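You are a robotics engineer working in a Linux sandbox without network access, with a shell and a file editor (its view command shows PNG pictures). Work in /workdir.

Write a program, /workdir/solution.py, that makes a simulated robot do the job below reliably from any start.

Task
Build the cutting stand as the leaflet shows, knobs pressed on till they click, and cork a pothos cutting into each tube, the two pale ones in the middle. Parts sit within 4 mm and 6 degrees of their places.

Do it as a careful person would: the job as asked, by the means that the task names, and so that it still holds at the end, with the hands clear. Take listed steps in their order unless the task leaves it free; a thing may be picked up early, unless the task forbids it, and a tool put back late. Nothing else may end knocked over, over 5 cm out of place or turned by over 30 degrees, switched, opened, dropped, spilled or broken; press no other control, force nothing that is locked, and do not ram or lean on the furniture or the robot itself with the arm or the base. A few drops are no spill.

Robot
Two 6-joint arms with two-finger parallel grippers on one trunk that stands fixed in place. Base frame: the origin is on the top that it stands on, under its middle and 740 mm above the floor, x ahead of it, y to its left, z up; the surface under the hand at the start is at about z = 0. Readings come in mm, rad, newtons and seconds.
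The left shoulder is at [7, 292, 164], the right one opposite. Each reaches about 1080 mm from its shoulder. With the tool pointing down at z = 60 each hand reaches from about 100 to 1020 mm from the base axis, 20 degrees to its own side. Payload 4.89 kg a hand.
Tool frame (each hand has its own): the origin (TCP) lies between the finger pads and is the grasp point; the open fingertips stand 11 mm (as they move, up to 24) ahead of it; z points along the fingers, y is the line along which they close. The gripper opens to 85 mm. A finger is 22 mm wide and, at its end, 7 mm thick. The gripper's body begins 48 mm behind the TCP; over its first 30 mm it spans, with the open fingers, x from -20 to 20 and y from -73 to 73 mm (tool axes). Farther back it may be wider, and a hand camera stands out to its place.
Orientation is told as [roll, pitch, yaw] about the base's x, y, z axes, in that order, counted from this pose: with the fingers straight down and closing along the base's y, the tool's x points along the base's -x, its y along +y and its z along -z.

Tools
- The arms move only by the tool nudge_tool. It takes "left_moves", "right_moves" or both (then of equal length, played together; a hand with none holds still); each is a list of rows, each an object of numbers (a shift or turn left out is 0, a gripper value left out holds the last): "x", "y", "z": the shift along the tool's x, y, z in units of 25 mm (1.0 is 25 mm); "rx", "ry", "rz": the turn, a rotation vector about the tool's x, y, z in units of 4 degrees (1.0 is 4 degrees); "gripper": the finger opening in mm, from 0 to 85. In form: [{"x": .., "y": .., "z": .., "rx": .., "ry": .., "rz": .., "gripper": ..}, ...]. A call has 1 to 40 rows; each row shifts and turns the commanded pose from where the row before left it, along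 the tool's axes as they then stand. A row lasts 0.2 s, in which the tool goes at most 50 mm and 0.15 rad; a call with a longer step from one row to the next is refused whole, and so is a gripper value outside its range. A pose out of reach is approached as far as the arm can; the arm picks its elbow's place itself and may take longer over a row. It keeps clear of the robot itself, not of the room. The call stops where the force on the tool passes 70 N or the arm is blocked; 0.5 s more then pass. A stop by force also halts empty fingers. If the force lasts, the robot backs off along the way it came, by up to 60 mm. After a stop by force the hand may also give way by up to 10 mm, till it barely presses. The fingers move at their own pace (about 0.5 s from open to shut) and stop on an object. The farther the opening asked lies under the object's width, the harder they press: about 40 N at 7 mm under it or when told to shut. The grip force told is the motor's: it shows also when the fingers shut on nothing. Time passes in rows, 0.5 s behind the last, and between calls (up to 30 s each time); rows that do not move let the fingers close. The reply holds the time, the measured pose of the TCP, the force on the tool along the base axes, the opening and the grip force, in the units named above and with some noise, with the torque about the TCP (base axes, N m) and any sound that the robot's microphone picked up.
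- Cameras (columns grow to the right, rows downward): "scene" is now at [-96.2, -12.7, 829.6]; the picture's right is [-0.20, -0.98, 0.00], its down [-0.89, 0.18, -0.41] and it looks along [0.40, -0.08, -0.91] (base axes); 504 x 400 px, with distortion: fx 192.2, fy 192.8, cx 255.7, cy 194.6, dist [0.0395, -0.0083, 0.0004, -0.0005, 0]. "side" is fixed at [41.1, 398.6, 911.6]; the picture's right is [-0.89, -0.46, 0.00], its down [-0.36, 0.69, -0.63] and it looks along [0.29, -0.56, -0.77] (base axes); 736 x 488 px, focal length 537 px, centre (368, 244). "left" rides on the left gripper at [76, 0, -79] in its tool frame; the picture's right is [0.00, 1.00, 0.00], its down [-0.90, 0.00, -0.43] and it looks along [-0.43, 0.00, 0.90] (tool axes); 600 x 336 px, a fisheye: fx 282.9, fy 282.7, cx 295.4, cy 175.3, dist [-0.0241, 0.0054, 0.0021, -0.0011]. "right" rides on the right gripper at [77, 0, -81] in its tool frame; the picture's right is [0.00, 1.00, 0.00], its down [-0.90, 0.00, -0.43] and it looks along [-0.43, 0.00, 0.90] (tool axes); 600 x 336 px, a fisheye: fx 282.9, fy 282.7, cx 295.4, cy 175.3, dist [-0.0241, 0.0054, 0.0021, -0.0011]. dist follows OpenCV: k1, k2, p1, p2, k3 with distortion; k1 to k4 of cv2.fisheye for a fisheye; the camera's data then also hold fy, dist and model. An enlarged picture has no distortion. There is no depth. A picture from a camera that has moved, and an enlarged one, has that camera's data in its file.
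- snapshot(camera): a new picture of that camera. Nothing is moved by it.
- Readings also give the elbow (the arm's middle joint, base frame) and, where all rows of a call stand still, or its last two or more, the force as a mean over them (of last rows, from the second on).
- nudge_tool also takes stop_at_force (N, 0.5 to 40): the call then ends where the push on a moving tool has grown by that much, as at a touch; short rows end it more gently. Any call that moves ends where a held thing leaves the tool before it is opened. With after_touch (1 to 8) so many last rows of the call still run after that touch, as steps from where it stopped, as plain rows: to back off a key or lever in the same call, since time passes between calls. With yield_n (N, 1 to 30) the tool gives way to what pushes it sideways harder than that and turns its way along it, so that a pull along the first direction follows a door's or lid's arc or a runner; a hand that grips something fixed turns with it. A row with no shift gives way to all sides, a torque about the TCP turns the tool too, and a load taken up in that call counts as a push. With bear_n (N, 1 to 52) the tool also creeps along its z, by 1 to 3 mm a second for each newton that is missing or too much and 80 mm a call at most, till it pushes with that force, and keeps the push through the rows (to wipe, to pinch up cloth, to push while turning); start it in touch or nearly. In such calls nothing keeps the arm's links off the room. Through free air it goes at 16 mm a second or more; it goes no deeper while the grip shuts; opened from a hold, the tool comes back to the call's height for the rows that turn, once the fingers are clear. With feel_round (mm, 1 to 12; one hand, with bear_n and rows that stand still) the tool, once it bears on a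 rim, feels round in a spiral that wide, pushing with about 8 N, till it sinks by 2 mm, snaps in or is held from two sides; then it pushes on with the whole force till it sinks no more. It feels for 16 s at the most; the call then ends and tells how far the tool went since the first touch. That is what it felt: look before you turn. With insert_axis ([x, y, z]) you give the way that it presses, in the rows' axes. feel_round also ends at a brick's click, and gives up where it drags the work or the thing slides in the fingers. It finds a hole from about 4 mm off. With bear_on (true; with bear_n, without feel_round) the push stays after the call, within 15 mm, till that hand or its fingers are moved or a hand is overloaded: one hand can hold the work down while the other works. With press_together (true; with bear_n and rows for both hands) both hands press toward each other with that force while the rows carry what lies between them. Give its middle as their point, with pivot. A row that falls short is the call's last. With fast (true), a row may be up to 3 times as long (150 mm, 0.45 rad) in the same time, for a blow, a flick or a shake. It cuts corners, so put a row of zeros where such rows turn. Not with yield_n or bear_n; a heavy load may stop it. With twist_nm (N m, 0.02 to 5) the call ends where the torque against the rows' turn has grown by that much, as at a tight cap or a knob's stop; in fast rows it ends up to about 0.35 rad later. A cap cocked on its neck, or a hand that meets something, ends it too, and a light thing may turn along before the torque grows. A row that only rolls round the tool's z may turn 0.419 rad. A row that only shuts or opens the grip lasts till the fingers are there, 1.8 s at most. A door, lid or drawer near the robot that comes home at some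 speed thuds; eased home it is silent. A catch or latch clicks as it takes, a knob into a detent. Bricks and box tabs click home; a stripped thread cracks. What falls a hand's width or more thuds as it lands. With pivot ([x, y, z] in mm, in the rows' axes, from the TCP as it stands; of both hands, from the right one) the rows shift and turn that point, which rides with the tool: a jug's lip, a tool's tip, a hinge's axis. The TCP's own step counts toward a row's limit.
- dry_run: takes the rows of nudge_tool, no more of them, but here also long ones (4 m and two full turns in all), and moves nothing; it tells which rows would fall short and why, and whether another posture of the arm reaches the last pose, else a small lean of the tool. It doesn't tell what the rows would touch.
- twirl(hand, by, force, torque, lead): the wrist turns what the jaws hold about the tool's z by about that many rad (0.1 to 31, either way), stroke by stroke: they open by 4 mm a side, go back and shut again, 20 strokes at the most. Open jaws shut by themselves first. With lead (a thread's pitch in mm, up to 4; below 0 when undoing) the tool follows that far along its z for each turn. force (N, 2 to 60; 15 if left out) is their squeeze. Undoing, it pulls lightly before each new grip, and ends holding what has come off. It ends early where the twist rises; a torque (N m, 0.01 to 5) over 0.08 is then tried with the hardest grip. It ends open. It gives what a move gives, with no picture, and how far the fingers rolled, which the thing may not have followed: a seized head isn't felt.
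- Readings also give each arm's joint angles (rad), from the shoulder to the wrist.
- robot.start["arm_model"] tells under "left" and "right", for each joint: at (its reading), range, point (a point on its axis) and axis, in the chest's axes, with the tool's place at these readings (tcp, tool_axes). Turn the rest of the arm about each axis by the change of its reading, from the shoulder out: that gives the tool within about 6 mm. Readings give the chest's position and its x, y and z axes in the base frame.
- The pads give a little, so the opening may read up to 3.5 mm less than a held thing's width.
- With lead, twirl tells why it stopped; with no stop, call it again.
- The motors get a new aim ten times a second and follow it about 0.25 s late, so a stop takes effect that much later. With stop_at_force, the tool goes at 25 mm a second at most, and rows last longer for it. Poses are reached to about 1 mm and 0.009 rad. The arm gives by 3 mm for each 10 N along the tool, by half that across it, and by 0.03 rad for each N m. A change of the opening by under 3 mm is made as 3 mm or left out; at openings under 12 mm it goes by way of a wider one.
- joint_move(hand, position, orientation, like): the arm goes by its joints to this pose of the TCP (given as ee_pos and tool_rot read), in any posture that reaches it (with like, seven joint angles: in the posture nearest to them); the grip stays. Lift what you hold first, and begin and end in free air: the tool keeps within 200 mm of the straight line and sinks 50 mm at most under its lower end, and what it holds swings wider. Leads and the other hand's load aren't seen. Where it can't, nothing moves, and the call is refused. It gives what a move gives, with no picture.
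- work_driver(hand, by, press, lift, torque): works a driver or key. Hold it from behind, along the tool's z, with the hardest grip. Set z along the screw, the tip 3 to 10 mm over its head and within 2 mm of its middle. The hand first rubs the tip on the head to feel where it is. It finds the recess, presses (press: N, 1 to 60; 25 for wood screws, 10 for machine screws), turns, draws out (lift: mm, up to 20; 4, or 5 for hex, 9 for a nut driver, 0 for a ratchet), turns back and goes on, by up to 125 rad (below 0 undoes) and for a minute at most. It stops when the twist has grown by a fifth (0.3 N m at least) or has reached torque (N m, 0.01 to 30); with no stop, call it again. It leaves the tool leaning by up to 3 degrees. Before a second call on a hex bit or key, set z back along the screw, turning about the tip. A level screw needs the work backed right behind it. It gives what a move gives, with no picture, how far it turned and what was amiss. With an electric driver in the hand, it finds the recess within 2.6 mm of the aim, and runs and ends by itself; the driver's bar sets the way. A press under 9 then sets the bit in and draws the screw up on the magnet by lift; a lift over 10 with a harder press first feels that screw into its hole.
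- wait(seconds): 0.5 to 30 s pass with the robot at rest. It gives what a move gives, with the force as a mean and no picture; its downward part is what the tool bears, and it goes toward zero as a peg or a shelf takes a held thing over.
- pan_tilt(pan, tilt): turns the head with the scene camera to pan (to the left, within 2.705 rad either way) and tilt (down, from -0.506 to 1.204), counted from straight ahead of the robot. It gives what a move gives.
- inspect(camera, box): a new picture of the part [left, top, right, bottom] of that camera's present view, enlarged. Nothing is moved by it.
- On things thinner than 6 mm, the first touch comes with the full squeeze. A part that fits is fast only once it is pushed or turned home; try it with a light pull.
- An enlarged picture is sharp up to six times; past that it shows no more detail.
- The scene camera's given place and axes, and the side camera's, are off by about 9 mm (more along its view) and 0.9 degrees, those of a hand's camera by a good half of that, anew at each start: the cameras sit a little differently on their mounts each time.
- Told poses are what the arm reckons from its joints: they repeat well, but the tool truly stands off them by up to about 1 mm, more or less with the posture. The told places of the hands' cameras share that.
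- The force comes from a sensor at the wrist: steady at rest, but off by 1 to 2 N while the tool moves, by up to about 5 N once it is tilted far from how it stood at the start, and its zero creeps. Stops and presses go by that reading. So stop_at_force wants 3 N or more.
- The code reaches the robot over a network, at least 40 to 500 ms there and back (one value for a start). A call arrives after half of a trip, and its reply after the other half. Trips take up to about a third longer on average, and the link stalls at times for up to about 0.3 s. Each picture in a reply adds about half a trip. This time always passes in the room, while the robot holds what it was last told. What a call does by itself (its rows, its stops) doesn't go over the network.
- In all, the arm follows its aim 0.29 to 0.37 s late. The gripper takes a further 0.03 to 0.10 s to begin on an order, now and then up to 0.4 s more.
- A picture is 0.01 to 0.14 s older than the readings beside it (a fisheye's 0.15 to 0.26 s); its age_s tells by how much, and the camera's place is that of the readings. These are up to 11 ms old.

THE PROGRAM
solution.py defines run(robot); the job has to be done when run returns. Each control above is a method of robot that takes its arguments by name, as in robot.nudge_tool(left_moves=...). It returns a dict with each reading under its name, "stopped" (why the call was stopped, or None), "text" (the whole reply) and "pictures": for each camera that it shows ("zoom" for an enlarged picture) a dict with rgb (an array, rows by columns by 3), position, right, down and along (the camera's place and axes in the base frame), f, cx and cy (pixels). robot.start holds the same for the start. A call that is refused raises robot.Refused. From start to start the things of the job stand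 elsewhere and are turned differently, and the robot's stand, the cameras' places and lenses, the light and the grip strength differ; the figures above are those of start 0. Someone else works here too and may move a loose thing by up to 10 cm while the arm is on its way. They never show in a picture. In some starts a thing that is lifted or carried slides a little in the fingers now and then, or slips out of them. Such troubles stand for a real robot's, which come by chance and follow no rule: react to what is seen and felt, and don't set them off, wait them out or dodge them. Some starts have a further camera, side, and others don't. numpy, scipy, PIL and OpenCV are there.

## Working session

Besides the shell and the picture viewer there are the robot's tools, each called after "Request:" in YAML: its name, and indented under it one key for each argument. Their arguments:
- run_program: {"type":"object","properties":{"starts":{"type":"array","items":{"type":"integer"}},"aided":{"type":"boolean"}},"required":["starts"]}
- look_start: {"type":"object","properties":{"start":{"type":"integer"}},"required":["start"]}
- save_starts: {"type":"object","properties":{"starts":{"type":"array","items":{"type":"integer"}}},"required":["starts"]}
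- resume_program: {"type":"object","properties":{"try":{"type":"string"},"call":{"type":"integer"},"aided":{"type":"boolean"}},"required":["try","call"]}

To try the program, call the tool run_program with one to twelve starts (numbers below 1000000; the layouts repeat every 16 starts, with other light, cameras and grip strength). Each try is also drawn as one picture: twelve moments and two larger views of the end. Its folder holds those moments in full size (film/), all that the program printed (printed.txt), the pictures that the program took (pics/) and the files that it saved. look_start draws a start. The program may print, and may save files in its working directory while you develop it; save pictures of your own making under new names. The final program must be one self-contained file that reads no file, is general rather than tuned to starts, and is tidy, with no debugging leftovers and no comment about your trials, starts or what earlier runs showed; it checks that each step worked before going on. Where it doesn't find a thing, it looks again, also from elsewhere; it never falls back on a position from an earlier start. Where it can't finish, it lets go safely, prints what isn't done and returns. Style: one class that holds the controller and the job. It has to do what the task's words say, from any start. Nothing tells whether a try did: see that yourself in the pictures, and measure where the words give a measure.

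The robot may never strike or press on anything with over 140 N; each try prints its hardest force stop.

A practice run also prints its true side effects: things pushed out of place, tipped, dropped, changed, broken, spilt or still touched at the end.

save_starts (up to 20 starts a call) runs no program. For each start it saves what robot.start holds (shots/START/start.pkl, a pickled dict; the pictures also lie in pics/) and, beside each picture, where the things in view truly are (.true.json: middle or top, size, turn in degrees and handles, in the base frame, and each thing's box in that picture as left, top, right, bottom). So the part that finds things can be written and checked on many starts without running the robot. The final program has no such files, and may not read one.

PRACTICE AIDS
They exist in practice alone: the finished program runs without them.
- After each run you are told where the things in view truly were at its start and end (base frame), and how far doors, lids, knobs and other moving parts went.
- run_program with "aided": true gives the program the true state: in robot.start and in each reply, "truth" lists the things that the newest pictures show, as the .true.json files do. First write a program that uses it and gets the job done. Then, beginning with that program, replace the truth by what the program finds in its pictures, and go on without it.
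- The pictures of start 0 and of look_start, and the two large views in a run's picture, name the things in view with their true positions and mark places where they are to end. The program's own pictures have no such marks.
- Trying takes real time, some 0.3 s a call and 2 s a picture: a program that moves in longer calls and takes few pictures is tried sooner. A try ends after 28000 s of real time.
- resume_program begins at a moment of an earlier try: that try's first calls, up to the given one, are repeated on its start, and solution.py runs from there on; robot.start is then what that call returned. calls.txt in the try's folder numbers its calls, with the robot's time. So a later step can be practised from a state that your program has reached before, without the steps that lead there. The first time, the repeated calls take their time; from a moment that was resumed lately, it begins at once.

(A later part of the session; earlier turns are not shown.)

```bash
cd /workdir && cat dev/p7_job.py
```

```text
    # ------------------------------------------------------------ planning

    def ease(self, hand, poses, way, without, spare=0.0):
        """How well the open hand comes to each pose along its fingers, up to 2; far below zero if it doesn't."""
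        pads, body = np.vstack([pad_balls(way.opening), pad_balls(way.width)]), hand_balls(way.opening)
        blocks, top = self.obstacles_for(hand, [*without, "top"]), self.blocks["top"]
        alive, room = np.flatnonzero(gap(placed_balls(poses, pads), pads[:, 3], top) > 1), np.full(len(poses), -9.0)
        tips = rest = np.full(len(alive), 1e3)
        for back in (0, 22, APPROACH):
            T = poses[alive] @ pose(-back * Z)
            tips = np.minimum(tips, gap(placed_balls(T, pads), pads[:, 3], blocks))
            rest = np.minimum(rest, self.room_at(hand, T, body, blocks + top))
            free = (tips > 0.5 + spare / 2) & (rest > 1.5 + spare)
            alive, tips, rest = alive[free], tips[free], rest[free]
        stretch = 1 - ramp(joints_for(self.arms[hand], poses[alive])[0][:, 2], 0.3, 0.9)
        room[alive] = np.minimum(tips, 6) / 6 + np.minimum(rest, 24) / 24 - stretch
        for side, failed in self.failures:
            room -= (side == hand) * np.exp(-np.linalg.norm((poses - failed)[:, :3] * (3, 3, 3, 0.05), axis=(1, 2)))
        return room

    def put_ease(self, hand, thing, held, way, places, height, spare=0.0):
        """The tool poses that let the held thing down to these places from this height, and the ease of each."""
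        puts = places @ np.linalg.inv(held)
        without = [thing.name] + [tube.name for tube in self.all_of("tube") if tube.on is self.plinth
                                  and np.linalg.norm(tube.T[:2, 3] - places[0, :2, 3]) < 5]
        room = self.ease(hand, puts, way, without, spare)
        free = np.flatnonzero(room > -5)
        over = self.room_at(hand, shifted(puts[free], height * Z), hand_balls(way.width), self.obstacles_for(hand, without))
        room[free[over < 3 + spare]] = -9
        return puts, room

    def seat_ease(self, hand, thing, way, seat):
        """How well the hand, holding the thing in this way, sets it into the seat."""
        places, height = self.plinth.T @ seat @ thing.kind.rolls, thing.kind.entry + HOVER
        return self.put_ease(hand, thing, np.linalg.inv(way.poses[0]), way, places, height, 1.5)[1].max()

    def take_ease(self, hand, thing, way, places):
        """How well the hand takes the thing from each of these places, by the steepest pose of this way."""
        takes = places[:, None] @ way.poses
        return self.ease(hand, takes[np.arange(len(places)), takes[:, :, 2, 2].argmin(1)], way, [thing.name])

    def outlook(self, thing, places):
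        """How well the thing could later be taken from each of these places, by a grasp that serves to seat it."""
        seats = [seat for sort, seat, shade in STEPS if (sort, shade) == (thing.sort, thing.shade)]
        seat, best = min(seats, key=lambda seat: self.fitted(thing.sort, seat) is not None), np.full(len(places), -4.0)
        rest, self.rest = self.rest, dict(FOLDED)
        self.blocks["stand"] = [block(self.plinth.T @ pose(70 * Z), (175, 23, 70))] * (thing.sort == "cutting")
        for hand in HANDS:
            ways = [(self.seat_ease(hand, thing, way, seat) - way.cost, way) for way in thing.kind.grasps if way.cost < 1.25]
            for score, way in sorted(ways, key=lambda pair: -pair[0])[:4]:
                best = np.maximum(best, score + self.take_ease(hand, thing, way, places))
        self.rest, self.blocks["stand"] = rest, []
        return best

    def openness(self, thing, places):
        """How easy the thing would be to take at each of these places; where it couldn't be, how much room is round it."""
        blocks = self.obstacles([thing.name, "top"]) + [b for hand in HANDS for b in self.arm_blocks(hand, self.rest[hand])]
        room = gap(placed_balls(places, thing.kind.balls[[0]] if thing.sort == "cutting" else thing.kind.balls).mean(1)[:, None]
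                   + COLUMN[:, :3], COLUMN[:, 3], blocks)
        narrow = [way for way in thing.kind.grasps if way.opening < way.width + 10]
        scores = [self.take_ease(hand, thing, way, places) - way.cost for hand in HANDS for way in narrow[2::3]]
        return np.minimum(room, 20) / 25 + np.maximum(np.max(scores, 0), -2)

    def best_takes(self, thing, frame, ways, hands, without):
        """For each hand and each of the ways, told in this frame, of taking the thing: the best tool pose, if any."""
        options = []
        for hand, way in itertools.product(hands, ways):
            takes = frame @ way.poses
            scores = self.ease(hand, takes, way, without) - way.cost - 0.3 * (1 + takes[:, 2, 2])
            if thing.sort == "cutting" and without:
                balls = np.vstack([pad_balls(way.opening), hand_balls(way.opening)])
                scores += np.minimum(gap(placed_balls(takes, balls), balls[:, 3], self.blocks[thing.name][-1:]), 0) / 20
            take = takes[scores.argmax()]
            options.append(SimpleNamespace(hand=hand, way=way, score=scores.max(), take=take, held=np.linalg.inv(take) @ thing.T))
        return [option for option in options if option.score > -4]

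    def passes(self, thing, option, shifts):
        """Whether the hand can move from the option's pose through these shifts."""
        balls = np.vstack([pad_balls(option.way.width), hand_balls(option.way.width)])
        riders = [rider.name for rider in self.things if rider.on is thing]
        return self.room_at(option.hand, track(option.take, shifts), balls, self.obstacles_for(option.hand, [thing.name, "top", *riders])).min() > 0

    def brushing(self, thing, poses):
        """How much the thing would brush its neighbours on its way through these poses."""
        riders = [rider.name for rider in self.things if rider.on is thing]
        at = placed_balls(poses, thing.kind.balls).reshape(-1, 1, 3)
        room = gap(at, np.zeros(1), self.obstacles([thing.name, "top", *riders])).reshape(len(poses), -1)
        depth = np.maximum(thing.kind.balls[:, 3] - room, 0)
        return np.maximum(depth - depth[0], 0).max(0).sum() / 15

    def way_out(self, thing, option):
        """Shifts that lift the thing from among its neighbours or out of its hole, and what they cost."""
        if thing.on:
            ways = [[(60 if thing.on is self.rack else thing.kind.entry + 18) * thing.T[:3, 2]]]
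        else:
            slides = [far * aside + 3 * Z for far in (25, 55, 95) for aside in level_ways(thing.T, 45)]
            ways = [[60 * Z]] + [[slide, slide + 60 * Z] for slide in slides]
        best = (None, 9.0)
        for shifts in ways:
            if best[1] > 0.2 and self.passes(thing, option, shifts):
                cost = 0 if thing.on else self.brushing(thing, track(thing.T, shifts))
                best = min(best, (shifts, cost + (len(shifts) - 1) * np.linalg.norm(shifts[0]) / 150), key=lambda way: way[1])
        return best

    def plan(self, thing, seat=None, hands=HANDS):
        """The best grasp by which a hand takes the thing and, if a seat is given, sets it there; None if there is none."""
        self.rest_clear_of(thing.T[:3, 3])
        options = self.best_takes(thing, thing.T, thing.kind.grasps, hands, [thing.name])
        for option in options * (seat is not None):
            option.score += self.seat_ease(option.hand, thing, option.way, seat)
        options = sorted((option for option in options if option.score > -4), key=lambda option: -option.score)[:6]
        for option in options:
            option.lift, cost = self.way_out(thing, option)
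            option.score -= cost
        return max((option for option in options if option.lift), key=lambda option: option.score, default=None)

    def plan_push(self, thing):
        """The best push by shut fingers that takes the thing toward the open; None if there is none."""
        self.rest_clear_of(thing.T[:3, 3])
        if thing.sort == "cutting":
            levers = carry(thing.T, np.array([(8, 65), (25, 65), (-22, 65), (-45, 65), (75, -30)])[..., None] * Z)
        else:
            levers = [(aim, None) for aim in self.marks_of(thing)[1:4]]
        tries = [(aim, way, far, pushed(thing.T, aim, pivot, far * way))
                 for (aim, pivot), way, far in itertools.product(levers, level_ways(thing.T, 30), (25, 50, 80))
                 if thing.sort != "cutting" or unit(thing.T[:3, 3] - aim) @ way > -0.3 or abs((aim - thing.T[:3, 3]) @ thing.T[:3, 2]) < 10]
        gains = self.openness(thing, np.stack([path[-1] for *_, path in tries]))
        gains -= [far / 100 + 0.5 * self.brushing(thing, path) for _, _, far, path in tries]
        best, takes = SimpleNamespace(score=-9, hand=None), {}
        for gain, (aim, way, far, path) in sorted(zip(gains, tries), key=lambda pair: -pair[0]):
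            if gain + 1 > best.score and (key := (*aim, *way)) not in takes:
                takes[key] = self.best_takes(thing, pose(aim, axes_along(Z, way)), [PUSHES], HANDS, [])
            for option in takes[key] if gain + 1 > best.score else ():
                slide = (far + (aim - carry(option.take, fingertip(PUSHES.width) * Z)) @ way - 18) * way
                if gain + option.score > best.score and self.passes(thing, option, [slide]):
                    best = SimpleNamespace(**{**vars(option), "score": gain + option.score, "lift": [slide], "end": path[-1]})
        return best if best.hand else None

    def plan_shove(self, slides):
        """The best grasp for sliding the holder by one of these shifts, each given with its gain; None if there is none."""
        holder, best = self.holder, SimpleNamespace(score=-np.inf, hand=None)
        options = self.best_takes(holder, holder.T, holder.kind.grasps, HANDS, [holder.name])
        for gain, slide in slides:
            gain -= self.brushing(holder, track(holder.T, [slide])) / 2
            for option in options:
                if gain + option.score > best.score and self.passes(holder, option, [slide]):
                    best = SimpleNamespace(**{**vars(option), "score": gain + option.score, "lift": [slide]})
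        return best if best.hand else None

    def helpful_slides(self, thing):
        """The shifts of the holder that would leave more room to take the thing, as (gain, shift)."""
        holder, home, slides = self.holder, self.holder.T, []
        solid = self.obstacles([holder.name, "top", *(cutting.name for cutting in self.all_of("cutting"))])
        for slide in [0 * X] + [home[:3, :3] @ (far * aside) for far in (35, 65, 100, 140) for aside in level_ways(home, 30)]:
            if not slides or gap(placed_balls(track(home, [slide])[1:], holder.kind.balls), holder.kind.balls[:, 3], solid).min() > 4:
                self.note(holder, shifted(home, slide))
                slides.append((self.openness(thing, thing.T[None])[0] - np.linalg.norm(slide) / 100, slide))
        self.note(holder, home)
        return [(gain, slide) for gain, slide in slides if gain > slides[0][0] + 0.7]

    def free_spots(self, thing, near):
        """Level poses on the top at which the thing could rest clear of all else, the best first, and how good they are."""
        spots = ground(((120, 620), (-470, 330)))[::10, ::10].reshape(-1, 3)
        spots = np.stack([flat_pose(*spot, yaw) for spot in spots for yaw in range(0, 360, 45)])
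        blocks = self.obstacles([thing.name, "top"]) + [block(self.plinth.T, (200, 60, 100))]
        blocks += [rod(arm.base * (1, 1, 0), arm.base, 170) for arm in self.arms.values()]
        balls, places = thing.kind.balls[::len(thing.kind.balls) // 12 + 1], spots @ thing.kind.rests[0]
        room = gap(placed_balls(places, balls), balls[:, 3], blocks)
        room = np.minimum(room, 50) + 0.5 * np.minimum(gap(places[:, None, :3, 3], np.zeros(1), blocks), 100) - 1e3 * (room < 8)
        waiting = [b for sort in ("upright", "rail", "knob", "cutting") for part in self.unfitted(sort) for b in self.blocks[part.name]]
        merit = room / 40 + np.minimum(gap(placed_balls(places, balls), balls[:, 3], waiting), 60) / 15
        merit -= np.linalg.norm(places[:, :3, 3] - near, axis=1) / 500
        order = np.argsort(-merit)[:min(400, np.sum(merit > -5))]
        return spots[order], merit[order]

    # ------------------------------------------------------------ taking and setting down

    def in_place(self, thing, view):
        """Whether a last view from just before the grasp still shows the thing where it was."""
        if thing.sort == "cutting":
            body = carry(thing.T, np.outer(np.arange(-80, 15, 3), Z))
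            colour = np.maximum(*(tint_at([view], name, body)[0] for name in ("cork", "stem")))
            share = np.mean(colour[sighted(view, body)[1]].tolist() + [1])
        else:
            subject = thing.on if thing.sort == "tube" else thing
            share = abs(fit(subject.kind.shape, subject.T, [view], ON_TOP, (3, 2), firmness=30.0)[1]) if subject else 1
        log('  in place', round(share, 2))
        return share > (0.3 if thing.sort in ("knob", "holder") or thing.tries > 3 else 0.6)

    def reach_for(self, thing, plan):
        """Brings the open fingers round the thing. Returns whether they got there without meeting anything."""
        hand, self.examined = plan.hand, None
        log('  reach', thing.name, hand, 'w', plan.way.width, plan.way.opening, 'tilt', round(angle_between(plan.held[:3, 2], -Z)), fmt(plan.take), 'score', round(plan.score, 2), np.round(plan.lift[0]))
        thing.tries += 1
        self.failures.append((hand, plan.take))
        if not self.travel(hand, plan.take @ pose(-APPROACH * Z), plan.way.opening):
            log('  no way to the grasp')
            return False
        if not self.in_place(thing, self.shoot(hand, [thing.name, *([thing.on.name] if thing.on else [])])):
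            return False
        if self.slide(hand, plan.take, 25, stop_at_force=5 if thing.sort == "cutting" else 10):
            self.release(hand, plan.way.opening)
            return False
        return True

    def pick(self, thing, plan):
        """Takes the thing by the planned grasp and lifts it. Returns whether the hand holds it."""
        hand, way = plan.hand, plan.way
        if not self.reach_for(thing, plan):
            return False
        for under in thing.kind.closing:
            self.grip(hand, way.width - under)
            if thing.sort == "cutting" and self.squeezes(hand):
                self.settle(hand)
                if self.state[hand + "_finger_force"] > 1.4:
                    break
        if not self.holds(hand) or abs(self.width(hand) - way.width + 1) > (9 if thing.sort == "cutting" else 4):
            log('  grasp failed')
            self.release(hand, way.opening)
            if thing.sort == "tube" and thing.tries > 1:
                self.forget(thing, thing.T[:3, 3])
            return False
        self.failures.pop()
< truncated lines 225-351 >
... fingers."""
        self.slide(hand, shifted(self.aim[hand], -self.aim[hand][2, 3] * Z), 25, stop_at_force=4)
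        self.release(hand, opening)

    # ------------------------------------------------------------ fitting

    def track_stand(self, hand, view):
        """Corrects the stand's place by the view. Returns whether the view agrees with it."""
        guide = next((rail for rail in self.all_of("rail") if rail.on is self.plinth), self.plinth)
        veil(view, self.screens([guide.name]) + ball_blocks(self.tool(hand), self.load[hand], 4))
        T, share = fit(guide.kind.shape, guide.T, [view], ON_TOP, (4, 2, 2), firmness=100.0)
        log('  track', guide.name, round(share, 2), np.round(twist_between(guide.T, T)[[0, 1, 5]] * (1, 1, 57.3), 2))
        if share > 0.5:
            self.note(self.plinth, T @ np.linalg.inv(guide.T) @ self.plinth.T)
        return not 0 <= share < 0.3

    def hover(self, hand, thing, way, seat):
        """Brings the held thing over its seat. Gives the pose that it is to have on the plinth, or None."""
        height, places = thing.kind.entry + HOVER, seat @ thing.kind.rolls
        puts, room = self.put_ease(hand, thing, thing.held, way, self.plinth.T @ places, height, -1.5)
        turning = np.abs(joints_for(self.arms[hand], shifted(puts, height * Z))[0] - self.joints(hand)).sum(1)
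        if not np.any(room > -5): log('  no put')
        for best in np.argsort(0.2 * np.sqrt(turning) - room)[:min(3, np.sum(room > -5))]:
            if len(self.load[hand]) and self.bring(hand, thing, shifted(puts[best], height * Z)):
                return places[best]
        return None

    def let_down(self, hand, thing, put):
        """Lowers the held thing till the tool is at put, feeling round on a rim that it meets. Returns whether it is home."""
        soft = thing.sort == "cutting"
        self.park(other(hand))
        self.slide(hand, shifted(put, (thing.kind.entry + 4) * Z), 40, stop_at_force=8)
        for _ in range(3):
            down = self.aim[hand][2, 3] - put[2, 3] + (1.5 if soft else 9)
            met = self.slide(hand, shifted(self.aim[hand], -down * Z), 10 if down < 40 else 25, stop_at_force=4 if soft else 8)
            short = self.tool(hand)[2, 3] - put[2, 3]
            log('  left to go', round(short, 1))
            if short < {"cutting": 12.5, "knob": 7, "tube": 11}.get(thing.sort, 3.5):
                return bool(met) or soft
            if soft or not self.holds(hand):
                break
            self.send(hand, [self.aim[hand]] * 2, bear_n=10, feel_round=5, insert_axis=(-self.aim[hand][2, :3]).tolist())
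            if self.tool(hand)[2, 3] - put[2, 3] > short - 2:
                break
        return False

    def insert(self, hand, thing, way, seat):
        """Sets the held thing into its seat on the plinth and lets go; if it doesn't go home, it is laid aside."""
        hold_known, stand_known, misses = thing.sort != "cutting", False, 0
        for _ in range(7):
            place = self.hover(hand, thing, way, seat) if misses < 3 else None
            if place is None:
                break
            view = self.shoot(hand)
            log('  HOLD', thing.name, self.robot.n, np.round(thing.held[:3].ravel(), 4).tolist())
            if not self.track_stand(hand, view) and not stand_known:
                self.follow(other(hand), self.plinth)
                stand_known = True
                continue
            moved = 0 if hold_known else self.see_hold(hand, thing, view)
            put = self.plinth.T @ place @ np.linalg.inv(thing.held)
            if moved is None and thing.sort == "cutting" and thing.tries < 4:
                self.failures.append((hand, put))
                misses += 1
                continue
            if moved and moved > 6:
                continue
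            if self.let_down(hand, thing, put) or not self.holds(hand):
                self.note(thing, self.plinth.T @ place, self.plinth)
                self.release(hand, way.opening)
                break
            self.slide(hand, shifted(self.aim[hand], (put[2, 3] + thing.kind.entry + HOVER - self.aim[hand][2, 3]) * Z), 40)
            if self.still_held(hand, thing):
                self.failures.append((hand, put))
                self.follow(other(hand), self.plinth)
            hold_known, misses = False, misses + 1
        if len(self.load[hand]):
            self.set_down(hand, thing, way)

    def press(self, hand, point, force):
        """Presses down on the point with the fingertips. Returns how much higher it was met; None if out of reach."""
        opening, tips = 13, pose((0, 0, -fingertip(13)))
        poses = np.stack([pose(point, turn(Z, yaw) @ FINGERS_DOWN) @ tips for yaw in ALL_ROUND])
        room = self.room_at(hand, shifted(poses, 3 * Z), hand_balls(opening), self.obstacles_for(hand))
        best = np.argmax(np.minimum(room, 20) - np.abs(joints_for(self.arms[hand], poses)[0] - self.joints(hand)).sum(1))
        if room[best] < 3 or not self.travel(hand, shifted(poses[best], 30 * Z), opening):
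            return None
        self.slide(hand, shifted(poses[best], -6 * Z), 25, stop_at_force=4)
        met = self.tool(hand)[2, 3] - poses[best][2, 3]
        log('  touch', round(met, 1))
        if force and -4 < met < 12:
            self.slide(hand, shifted(poses[best], -22 * Z), 10, stop_at_force=force)
            self.slide(hand, shifted(poses[best], 6 * Z), 25)
            self.slide(hand, shifted(poses[best], -6 * Z), 15, stop_at_force=4)
            met = self.tool(hand)[2, 3] - poses[best][2, 3]
            log('  pressed', round(met, 1))
        self.slide(hand, shifted(poses[best], 40 * Z), 80)
        return met

    def looks_seated(self, thing, views):
        if thing.sort == "cutting":
            T, share = fit_corked(thing.T, views)
        else:
            T, share = fit(thing.kind.shape, thing.T, views, FREE, (5, 3, 2), firmness=5.0)
        log('  seated', thing.name, len(views), round(share, 2), np.round(twist_between(thing.T, T) * (1, 1, 1, 57, 57, 57), 1))
        return share > (0.5 if len(views) < 2 else 0.3) and apart(T, thing.T)[0] < 3.5

    def seated(self, hand, thing):
        """Whether the thing sits in its seat: a knob is pressed and felt, a tube is felt, the rest are looked at."""
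        if thing.sort in ("knob", "tube"):
            top = carry(thing.T, (22.5 if thing.sort == "knob" else 145) * Z)
            met = self.press(hand, top, 40 if thing.sort == "knob" else 0)
            if thing.sort == "knob" and self.clicks <= sum(knob.on is self.plinth for knob in self.all_of("knob")) - 1:
                log('  no click')
                met = self.press(hand, top, 40)
            return met is None or abs(met) < 2.5
        views = [self.shoot(hand, [thing.name])]
        return self.looks_seated(thing, views) or self.looks_seated(thing, self.look_at(hand, thing, 3, views))

    # ------------------------------------------------------------ the job

    def best_plan(self, things, seat=None):
        """Chooses among the things, looks closely at the chosen one and plans its grasp. Gives both."""
        plans = [(thing, self.plan(thing, seat)) for thing in things]
        thing, plan = max(plans, key=lambda pair: (pair[1].score if pair[1] else -9) - 0.3 * pair[0].tries)
        self.rest_clear_of(thing.T[:3, 3])
        if thing is self.examined:
            return thing, plan
        hand = plan.hand if plan else nearer_hand(thing.T[:3, 3])
        if not self.examine(hand, thing):
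            return None, None
        plan = self.plan(thing, seat, [hand])
        return thing, plan if plan and plan.score > 1 + (seat is not None) else self.plan(thing, seat)

    def cuttings_near(self, blocks, distance):
        """The loose cuttings that lie over these blocks or within this distance of them."""
        balls = KINDS["cutting"].balls
        return [cutting for cutting in self.unfitted("cutting") if not cutting.on and gap(
            carry(cutting.T, balls[:, :3]) - np.outer((0, 20, 40), Z)[:, None], balls[:, 3], blocks).min() < distance]

    def move_aside(self, things):
        """Lays one of the things on a free part of the top; if it is hard to take, makes room or pushes it into the open."""
        thing, plan = self.best_plan(things)
        log('ASIDE', thing and thing.name, plan and round(plan.score, 2))
        if thing is None:
            return
        if not (thing.on or plan and plan.score > -0.5):
            at = np.abs(carry(np.linalg.inv(self.holder.T), middle_of(thing.kind.shape, thing.T))) - (150, 35, 0)
            if (3 < at[:2].max() or at[2] > 35) and at[:2].max() < 80 and self.holder.tries < 4 and self.shove(self.helpful_slides(thing)):
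                return
        if plan and (thing.on or plan.score > -0.5 or thing.tries % 2 == 0):
            if self.pick(thing, plan):
                self.set_down(plan.hand, thing, plan.way)
        elif thing.on:
            thing.tries += 1
        else:
            self.push(thing)

    def hindering(self, thing, seat):
        """The other loose cuttings that make the thing harder to take, or to set into the seat if one is given."""
        def score(without):
            kept = {cutting.name: self.blocks.pop(cutting.name) for cutting in without}
            plan = self.plan(thing, seat)
            self.blocks.update(kept)
            return plan.score if plan else -9

        places = self.blocks[thing.name] + self.blocks[self.plinth.name] * (seat is not None)
        near = [cutting for cutting in self.cuttings_near(places, 90) if cutting is not thing and cutting.tries < 4]
        free = score(near) if near else 0
        if free < -8:
            return [cutting for cutting in self.cuttings_near(self.blocks[thing.name], 20) if cutting is not thing and cutting.tries < 4]
        return [cutting for cutting in near if score([c for c in near if c is not cutting]) < free - 0.7]

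    def make_way(self, thing, seat=None):
        """Helps a thing that can't go straight to its seat: it is laid aside, or a cutting that hinders it."""
        self.move_aside(self.hindering(thing, seat) + [thing] * (thing.sort == "cutting") or [thing])

    def fitted(self, sort, seat):
        """The thing of this sort that is known to sit in this seat, or None."""
        return next((thing for thing in self.all_of(sort) if thing.on is self.plinth
                     and np.linalg.norm((thing.T - self.plinth.T @ seat)[:3, 3]) < 10), None)

    def install(self, sort, seat, shade):
        """Does one step of the leaflet. Returns whether it is done."""
        hand, tried = nearer_hand(carry(self.plinth.T, seat[:3, 3])), False
        for turns in range(16):
            self.recover()
            thing = self.fitted(sort, seat)
            if thing and self.seated(hand, thing):
                return True
            if thing:
                self.examined = None
                self.examine(hand, thing)
                continue
            if turns > 13 or not self.search(sort, lambda: self.fitted(sort, seat) or self.unfitted(sort, shade)):
                break
            if tried and sort == "cutting" and not self.install("tube", shifted(seat, -145 * Z), None):
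                break
            things, tried = sorted(self.unfitted(sort, shade), key=lambda thing: thing.on is self.rack), False
            stuck = [thing for thing in things if thing.on and thing.on.sort == "tube"]
            thing, plan = self.best_plan(things[:1] if sort == "tube" else stuck or things, seat)
            if thing is None or thing.on is self.plinth:
                continue
            if not (plan and (plan.score > 0.5 or thing.tries or sort != "cutting")):
                self.make_way(thing, seat)
            elif self.pick(thing, plan):
                hand, tried = plan.hand, True
                self.insert(hand, thing, plan.way, seat)
        return False

    def take_stock(self):
        """Finds all the parts."""
        self.survey()
        for thing in self.all_of("knob", "cutting"):
            if not thing.sure and not thing.on:
                self.examine(nearer_hand(thing.T[:3, 3]), thing)
        self.search("cutting", lambda: len(self.all_of("cutting")) == 4, 8)
        self.blocks["unseen"] = []

    def clear_parts(self):
        """Takes the cuttings off the parts that they lie on."""
        for _ in range(10):
            self.recover()
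            parts = [b for thing in self.all_of("plinth", "rail", "upright", "knob") for b in self.blocks[thing.name]]
            lying = self.cuttings_near(parts, 5)
            if not lying and len(self.all_of("upright", "knob")) < 4:
                lying = [cutting for cutting in self.unfitted("cutting") if cutting.T[2, 3] > 24 and not cutting.on]
            lying = [cutting for cutting in lying if cutting.tries < 4]
            if lying:
                self.make_way(max(lying, key=lambda cutting: cutting.T[2, 3] - 5 * cutting.tries))

    def check_cuttings(self, steps):
        """Looks the cuttings over and corks any again that isn't home. Gives the steps that stay undone."""
        corks = np.array([carry(self.plinth.T @ seat, 8 * Z) for _, seat, _ in steps])
        views = self.look(nearer_hand(corks[0]), corks, 3, 260, [cutting.name for cutting in self.all_of("cutting")])
        home = [(step, self.fitted(*step[:2])) for step in steps]
        doubtful = [step for step, cutting in home if not (cutting and self.looks_seated(cutting, views))]
        return [step for step in doubtful if not self.install(*step)]

    def put_holder_back(self):
        """Slides the holder back to where it stood, if it was slid aside."""
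        self.rest = dict(FOLDED)
        for _ in range(4):
            if np.linalg.norm(self.holder_shift) > 20:
                self.shove([(share, -share * self.holder_shift) for share in (1, 0.8, 0.5)])

    def work(self):
        """Does the whole job, leaves both hands empty and clear, and prints what isn't done."""
        undone = list(STEPS)
        try:
            self.take_stock()
            listing(self); checkpoint(self, 'stock')
            self.clear_parts()
            checkpoint(self, 'clear')
            while undone and (log('STEP', 13 - len(undone)) or self.install(*undone[0]) or undone[0][0] == "cutting"):
                undone.pop(0)
                checkpoint(self, f's{12 - len(undone)}')
            self.put_holder_back()
            undone = undone or self.check_cuttings(STEPS[-4:])
        except self.robot.Refused as refusal:
            print("The robot refused a move:", refusal)
        for hand in HANDS:
            if len(self.load[hand]):
                self.let_go(hand, min(self.width(hand) + 15, 85))
        for hand in HANDS:
            self.park(hand)
        for sort, seat, shade in undone:
            print(f"Not done: the {shade + ' ' if shade else ''}{sort}, {seat[0, 3]:.0f} mm from the plinth's middle.")
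```

```bash
cd /workdir && sed -n 222,355p dev/p7_job.py
```

```text
                self.forget(thing, thing.T[:3, 3])
            return False
        self.failures.pop()
        off = twist_between(plan.held, np.linalg.inv(self.tool(hand)) @ thing.T)
        self.note_hold(hand, thing, twisted(plan.held, off * (1, 0, 1, 0, 1, 0)))
        origin = thing.T
        self.note(thing, None)
        self.shoot(hand); log('  HOLD0', thing.name, self.robot.n, np.round(thing.held[:3].ravel(), 4).tolist())
        for shift in plan.lift:
            self.slide(hand, shifted(plan.take, shift), 70)
            if not self.still_held(hand, thing, origin):
                return False
        return True

    def shove(self, slides):
        """Slides the holder by the best of these shifts, or first takes a cutting out of its way. Returns whether either was tried."""
        plan, holder = self.plan_shove(slides), self.holder
        log('SHOVE', len(slides), plan and round(plan.score, 2), plan and np.round(plan.lift[0]))
        if plan is None:
            return False
        ahead = self.cuttings_near([b for T in track(holder.T, plan.lift)[1::2] for b in boxes(HOLDER, T)], -3)
        ahead = [cutting for cutting in ahead if cutting.tries < 2 and (take := self.plan(cutting)) and take.score > 0]
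        if ahead:
            self.move_aside(ahead)
            return True
        if not self.reach_for(holder, plan):
            self.follow(plan.hand, holder)
            return True
        before = holder.T
        self.grip(plan.hand, plan.way.width - holder.kind.closing[0])
        if self.holds(plan.hand):
            self.failures.pop()
            self.slide(plan.hand, shifted(plan.take, plan.lift[0]), 25, stop_at_force=10)
            self.note(holder, shifted(before, (self.tool(plan.hand) - plan.take)[:3, 3] * (1, 1, 0)))
        self.release(plan.hand, plan.way.opening)
        self.follow(plan.hand, holder)
        self.holder_shift += (holder.T - before)[:3, 3]
        return True

    def push(self, thing):
        """Pushes a thing that can't be taken toward the open."""
        plan = self.plan_push(thing)
        log('RAKE', thing.name, plan and round(plan.score, 2), plan and np.round(plan.lift[0]), plan and np.round(carry(np.linalg.inv(thing.T) @ plan.take, 24 * Z)))
        if plan is None:
            thing.tries += 2
            if thing.tries > 5:
                self.forget(thing, thing.T[:3, 3])
        elif self.reach_for(thing, plan):
            self.slide(plan.hand, shifted(plan.take, plan.lift[0]), 20, stop_at_force=4)
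            share = apart(self.tool(plan.hand), plan.take)[0] / np.linalg.norm(plan.lift[0])
            self.note(thing, between(thing.T, plan.end, [share])[0])
            self.release(plan.hand, plan.way.opening)

    def note_hold(self, hand, thing, held):
        thing.held = held
        self.load[hand] = np.column_stack([carry(held, thing.kind.balls[:, :3]), thing.kind.balls[:, 3]])

    def still_held(self, hand, thing, origin=None):
        """Whether the thing is still in the fingers; if not, it is taken to be back at its origin, or lost below them."""
        if len(self.load[hand]) and not self.holds(hand):
            if origin is None:
                self.forget(thing, self.tool(hand)[:3, 3] * (1, 1, 0))
            else:
                log('  SLIP', thing.name)
                self.note(thing, origin)
            self.load[hand], above = np.zeros((0, 4)), shifted(self.aim[hand], 50 * Z)
            if self.room_at(hand, above[None], hand_balls(self.width(hand)), self.obstacles_for(hand)) > 5:
                self.slide(hand, above, 80)
        return len(self.load[hand]) > 0

    def bring(self, hand, thing, goal):
        """Carries the held thing till the tool is at the goal. Returns whether it got there, still holding it."""
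        arrived = self.travel(hand, goal)
        if not arrived: log('  not brought', self.state['stopped'], np.round(apart(goal, self.tool(hand))))
        return self.still_held(hand, thing) and arrived

    def release(self, hand, opening):
        """Opens the fingers and draws them back."""
        self.grip(hand, opening)
        self.load[hand] = np.zeros((0, 4))
        self.slide(hand, self.aim[hand] @ pose(-APPROACH * Z), 80)

    def see_hold(self, hand, thing, own):
        """Lets the other hand look at the held thing from the side, and notes how it sits in the fingers.

        Returns by how much that moves its lower end; None if the views don't tell.
        """
        rest, tool, before = self.rest[hand], self.tool(hand), thing.held
        self.rest[hand], thing.T = self.joints(hand), tool @ before
        veil(own, self.screens())
        views = self.look_at(other(hand), thing, 3, [own])
        middle, fits = carry(thing.T, 8 * Z) if thing.sort == "cutting" else carry(tool, 14 * Z), []
        for degrees in (0, -14, 14, -28, 28, -44, 44, -60, 60, -78, 78):
            T = pose(middle, turn(tool[:3, 1], degrees)) @ pose(-middle) @ thing.T
            if thing.sort in ("cutting", "tube"):
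                fits.append((fit_stem if thing.sort == "cutting" else fit_tube)(T, views))
            else:
                fits.append(fit(thing.kind.shape, T, views, FREE, (10, 6, 3, 2), firmness=2.0))
        T, share = max(fits, key=lambda found: found[1] - apart(found[0], thing.T)[1] / 500)
        log('  see hold', len(views), round(share, 2), np.round(twist_between(before, np.linalg.inv(tool) @ T) * (1, 1, 1, 57, 57, 57), 1), [(round(s, 2), round(apart(F, thing.T)[1])) for F, s in fits])
        self.rest[hand], thing.T = rest, None
        if len(views) < 2 or share < (0.35 if thing.sort == "cutting" else 0.5):
            return None
        self.note_hold(hand, thing, np.linalg.inv(tool) @ T)
        end = thing.kind.balls[:, 2].min() * Z
        return np.linalg.norm(carry(thing.held, end) - carry(before, end))

    def set_down(self, hand, thing, way):
        """Lays the held thing on a free part of the top; failing that, on what lies below it."""
        spots, merit = self.free_spots(thing, self.tool(hand)[:3, 3] * (0.5, 0.3, 0) + 150 * X)
        grasp = np.linalg.inv(thing.held)
        lies = [T for rest in thing.kind.rests for T in sorted(rest @ thing.kind.rolls, key=lambda T: (T @ grasp)[2, 2])[:2]]
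        places = (spots[:, None] @ np.stack(lies)).reshape(-1, 4, 4)
        merit = np.tile(np.repeat(merit, len(lies)) + self.outlook(thing, places), 3)
        places = np.concatenate([shifted(places, above * Z) for above in (0, 8, 22)])
        puts, room = self.put_ease(hand, thing, thing.held, way, places, 45)
        merit += room - 2 * puts[:, 2, 2] - places[:, 2, 3] / 10 - 99 * (room < -5)
        merit -= 0.05 * np.abs(joints_for(self.arms[hand], puts)[0] - self.joints(hand)).sum(1)
        for best in np.argsort(-merit)[:min(20, np.sum(room > -5)):4]:
            if len(self.load[hand]) and self.bring(hand, thing, shifted(puts[best], 45 * Z)):
                self.slide(hand, shifted(puts[best], -2 * Z), 25, stop_at_force=4)
                self.note(thing, places[best])
                self.release(hand, way.opening)
                log('  set down', thing.name, fmt(thing.T))
        if len(self.load[hand]):
            self.let_go(hand, way.opening)
            self.forget(thing, self.tool(hand)[:3, 3] * (1, 1, 0))

    def let_go(self, hand, opening):
        """Lowers what the hand holds till it touches, and opens the fingers."""
        self.slide(hand, shifted(self.aim[hand], -self.aim[hand][2, 3] * Z), 25, stop_at_force=4)
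        self.release(hand, opening)

    # ------------------------------------------------------------ fitting
```

```bash
cd /workdir && cat dev/p5_motion.py
```

```text
# ---------------------------------------------------------------- the robot at work

APPROACH, HOVER = 50, 14

# An arm at rest is folded on its own side, or swung inward where its shoulder's housing would be in the way.
FOLDED = {hand: np.array([swing, -0.45, 1.25, 0.8, np.pi / 2, 0]) for hand, swing in zip(HANDS, (-0.5, 0.3))}
SWUNG_IN = np.array([1.1, -0.1, 1.0, 2.1, np.pi / 2, 0])


class CuttingStand:
    """The controller of both arms, and the job."""

    def __init__(self, robot):
        self.robot, self.state = robot, robot.start
        self.arms = {hand: make_arm(hand, robot.start) for hand in HANDS}
        self.aim = {hand: self.tool(hand) for hand in HANDS}
        self.opening = {hand: 85.0 for hand in HANDS}
        self.load = {hand: np.zeros((0, 4)) for hand in HANDS}
        self.mount = {hand: np.linalg.inv(self.tool(hand)) @ told_camera(robot.start["pictures"][hand]) for hand in HANDS}
        self.eye = {hand: SimpleNamespace(fix=np.eye(4), cast=None) for hand in HANDS}
        self.blocks = {"trunk": trunk_blocks(self.arms.values()), "top": [block(pose(-500 * Z), (3000, 3000, 500))],
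                       "unseen": [block(pose((510, 0, 0)), (220, 900, 200)), block(pose((680, 0, 0)), (70, 900, 268))]}
        self.rest = dict(FOLDED)
        self.random = np.random.default_rng(0)
        self.things, self.numbers, self.unseen = [], itertools.count(), np.ones(len(CELLS))
        self.last_seen, self.lost = {sort: [] for sort in KINDS}, []
        self.plinth = self.holder = self.rack = self.examined = None
        self.failures, self.clicks, self.holder_shift = [], 0, np.zeros(3)

    # ------------------------------------------------------------ moving

    def tool(self, hand):
        axes = Rotation.from_euler("xyz", self.state[hand + "_tool_rot"]).as_matrix() @ FINGERS_DOWN
        return pose(self.state[hand + "_ee_pos"], axes)

    def width(self, hand):
        return self.state[hand + "_grip_width"]

    def joints(self, hand):
        return joints_for(self.arms[hand], self.aim[hand][None])[0][0]

    def squeezes(self, hand):
        return self.state[hand + "_finger_force"] > 0.6

    def holds(self, hand):
        """Whether the fingers press on something; they are given a moment to settle before the answer is no."""
        if not self.squeezes(hand):
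            self.settle(hand)
        return self.squeezes(hand)

    def send(self, hand, poses, opening=None, **options):
        """Plays tool poses, one a row. Returns why the robot stopped early, or None."""
        stopped = None
        while len(poses) and not stopped:
            poses = in_rows([self.aim[hand], *poses])
            now, poses = poses[:40], poses[40:]
            rows = [row_between(A, B) for A, B in zip([self.aim[hand], *now], now)]
            if opening is not None:
                rows[0]["gripper"] = self.opening[hand] = float(opening)
            self.state = self.robot.nudge_tool(**{hand + "_moves": rows}, **options)
            tool, stopped, opening = self.tool(hand), self.state["stopped"], None
            self.clicks += "heard:" in self.state["text"] and "snap" in self.state["text"]
            off, twist = apart(now[-1], tool)
            self.aim[hand] = tool if stopped or off > 2.5 or twist > 1.2 else now[-1].copy()
            if stopped and "left the tool" in stopped and self.squeezes(hand):
                passed = np.argmin([sum(apart(T, tool)) for T in now])
                poses, stopped = np.concatenate([now[max(passed, 1):], poses]), None
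        return stopped

    def slide(self, hand, goal, speed=150, **options):
        """Moves the tool on a straight line, at this speed in mm a second."""
        way, twist = apart(self.aim[hand], goal)
        rows = int(np.ceil(max(way / (0.2 * speed), twist / 7, 1)))
        return self.send(hand, between(self.aim[hand], goal, np.arange(1, rows + 1) / rows), **options)

    def grip(self, hand, opening):
        self.send(hand, [self.aim[hand]], opening)

    def settle(self, hand):
        self.send(hand, [self.aim[hand]] * 2)

    def obstacles(self, without=()):
        return [b for name, blocks in self.blocks.items() if name not in without for b in blocks]

    def obstacles_for(self, hand, without=()):
        """What a hand has to keep clear of while the other arm is at rest."""
        return self.obstacles(without) + self.arm_blocks(other(hand), self.rest[other(hand)])

    def arm_blocks(self, hand, Q):
        T, joints = arm_at(self.arms[hand], Q[None])
        blocks = [rod(a[0], b[0], radius + 20) for a, b, radius, _ in arm_rods(self.arms[hand], joints)]
        blocks += ball_blocks(T[0], self.load[hand][::len(self.load[hand]) // 12 + 1], 25)
        return blocks + [block(T[0] @ pose((20, 0, -65)), (70, 65, 85), 25)]

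    def clearance(self, hand, Q, balls, blocks):
        """How far the arm and the balls on its tool stay from the blocks and the arm, for each row of joint angles."""
        T, joints = arm_at(self.arms[hand], Q)
        rods = arm_rods(self.arms[hand], joints)
        (centres, radii), at = arm_balls(rods), placed_balls(T, balls)
        upper, wrist = rods[0][3] + rods[1][3], rods[-1][3]
        least = np.minimum(gap(at, balls[:, 3], blocks), gap(centres[:, upper:], radii[upper:] + 8, blocks))
        foreign = [b for b in blocks if not any(b is own for own in self.blocks["trunk"])]
        for shoulder in ((centres[:, :upper], radii[:upper] + 8), keel_balls(self.arms[hand], joints)):
            least = np.minimum(least, 5 * gap(*shoulder, foreign))
        for a, b, radius, _ in rods[:2] + rods[3:4]:
            least = np.minimum(least, rod_gap(at, balls[:, 3], a, b, radius + 10))
        for a, b, radius, _ in rods[:2]:
            least = np.minimum(least, rod_gap(centres[:, -wrist:], radii[-wrist:], a, b, radius + 12))
        return least

    def room_at(self, hand, T, balls, blocks):
        """The clearance at each of the tool poses; far below zero where a pose is out of reach."""
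        Q, reached = joints_for(self.arms[hand], T)
        room = np.full(len(T), -1e3)
        if reached.any():
            room[reached] = self.clearance(hand, Q[reached], balls, blocks)
        return room

    def route(self, hand, goal, opening, tries, care=1.0):
        """Joint angles, closely spaced, along a free way to the goal pose; None if no way is found.

        Away from its ends, the way keeps more and more clear of all that is known, and high over what isn't.
        """
        arm, ends = self.arms[hand], np.stack([self.aim[hand], goal])
        (first, last), (_, reached) = joints_for(arm, ends)
        balls = np.vstack([pad_balls(opening), hand_balls(opening), self.load[hand]])
        blocks = self.obstacles() + self.arm_blocks(other(hand), self.joints(other(hand)))
        rooms, heights = self.clearance(hand, np.stack([first, last]), balls, blocks), lowest(ends, balls)

        def free_part(a, b):
            Q = np.linspace(a, b, int(joint_span(a, b)) + 2)
            T = arm_at(arm, Q)[0]
            off = np.linalg.norm(T[:, None, :3, 3] - ends[:, :3, 3], axis=2)
            free = self.clearance(hand, Q, balls, blocks) >= np.minimum(25 * care, (rooms + 0.1 * care * off).min(1)) - 1.5
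            free &= lowest(T, balls) >= care * np.minimum(140, (heights + 0.25 * off).min(1) - 15)
            free &= np.abs(joints_for(arm, T)[0] - Q).max(1) < 0.01
            return Q[:np.argmin([*free, False])]

        def waypoint(turns, corner):
            """Above the ends at first; then near the corner, or on the way from it to a posture with the hand high."""
            T = arm_at(arm, corner[None])[0]
            by = (60, 140, 260)[turns] * Z if turns < 3 else self.random.uniform((-120, -120, -20), (120, 120, 160))
            (near,), (fine,) = joints_for(arm, shifted(T, by))
            high = self.random.uniform((-0.6, -0.4, 0.9, 0.8, 1.2, -2), (1.2, 0.5, 2.0, 2.2, 1.9, 2))
            return near if fine and (turns < 3 or turns % 2) else corner + (high - corner) * self.random.uniform(0.2, 1, 6)

        return connect(first, last, free_part, waypoint, tries) if reached and rooms[1] > -3 else None

    def travel(self, hand, goal, opening=None, alone=True, tries=120):
        """Takes the tool round everything known to the goal pose. Returns whether it got there."""
        if alone:
            self.park(other(hand))
        if opening is not None and opening < self.width(hand) - 5:
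            self.grip(hand, opening)
        widest = min(max(opening or 0, self.width(hand)), 85)
        Q = self.route(hand, goal, widest, tries)
        if Q is None and tries > 50:
            Q = self.route(hand, goal, widest, tries, care=0.35)
        if Q is None:
            return False
        T = arm_at(self.arms[hand], Q)[0]
        spins = Rotation.from_matrix(T[:-1, :3, :3].transpose(0, 2, 1) @ T[1:, :3, :3]).magnitude()
        steps = np.maximum(np.linalg.norm(np.diff(T[:, :3, 3], axis=0), axis=1) / 45, spins / 0.135)
        gone = np.r_[0, np.cumsum(np.maximum(steps, np.abs(np.diff(Q, axis=0)).max(1) / 0.2) + 1e-9)]
        rows = np.arange(int(np.ceil(gone[-1])) + 2)
        pace = np.minimum(1, np.minimum(rows + 1, len(rows) - rows) / 3)
        marks = np.cumsum(pace) / pace.sum() * gone[-1]
        poses = arm_at(self.arms[hand], np.column_stack([np.interp(marks, gone, q) for q in Q.T]))[0]
        poses[-1] = goal
        stopped = self.send(hand, [*poses, goal], opening)
        off, twist = apart(goal, self.tool(hand))
        return not stopped and off < 4 and twist < 2

    def rest_clear_of(self, place):
        """Chooses the postures of rest that leave room at this place."""
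        for hand in HANDS:
            self.rest[hand] = SWUNG_IN if gap(place[None, None], np.zeros(1), self.arm_blocks(hand, FOLDED[hand])[:1]) < 90 else FOLDED[hand]

    def park(self, hand):
        """Takes the arm to its posture of rest, if it isn't there yet."""
        rest = arm_at(self.arms[hand], self.rest[hand][None])[0][0]
        return apart(rest, self.aim[hand])[0] < 5 or self.travel(hand, rest, alone=False)
```

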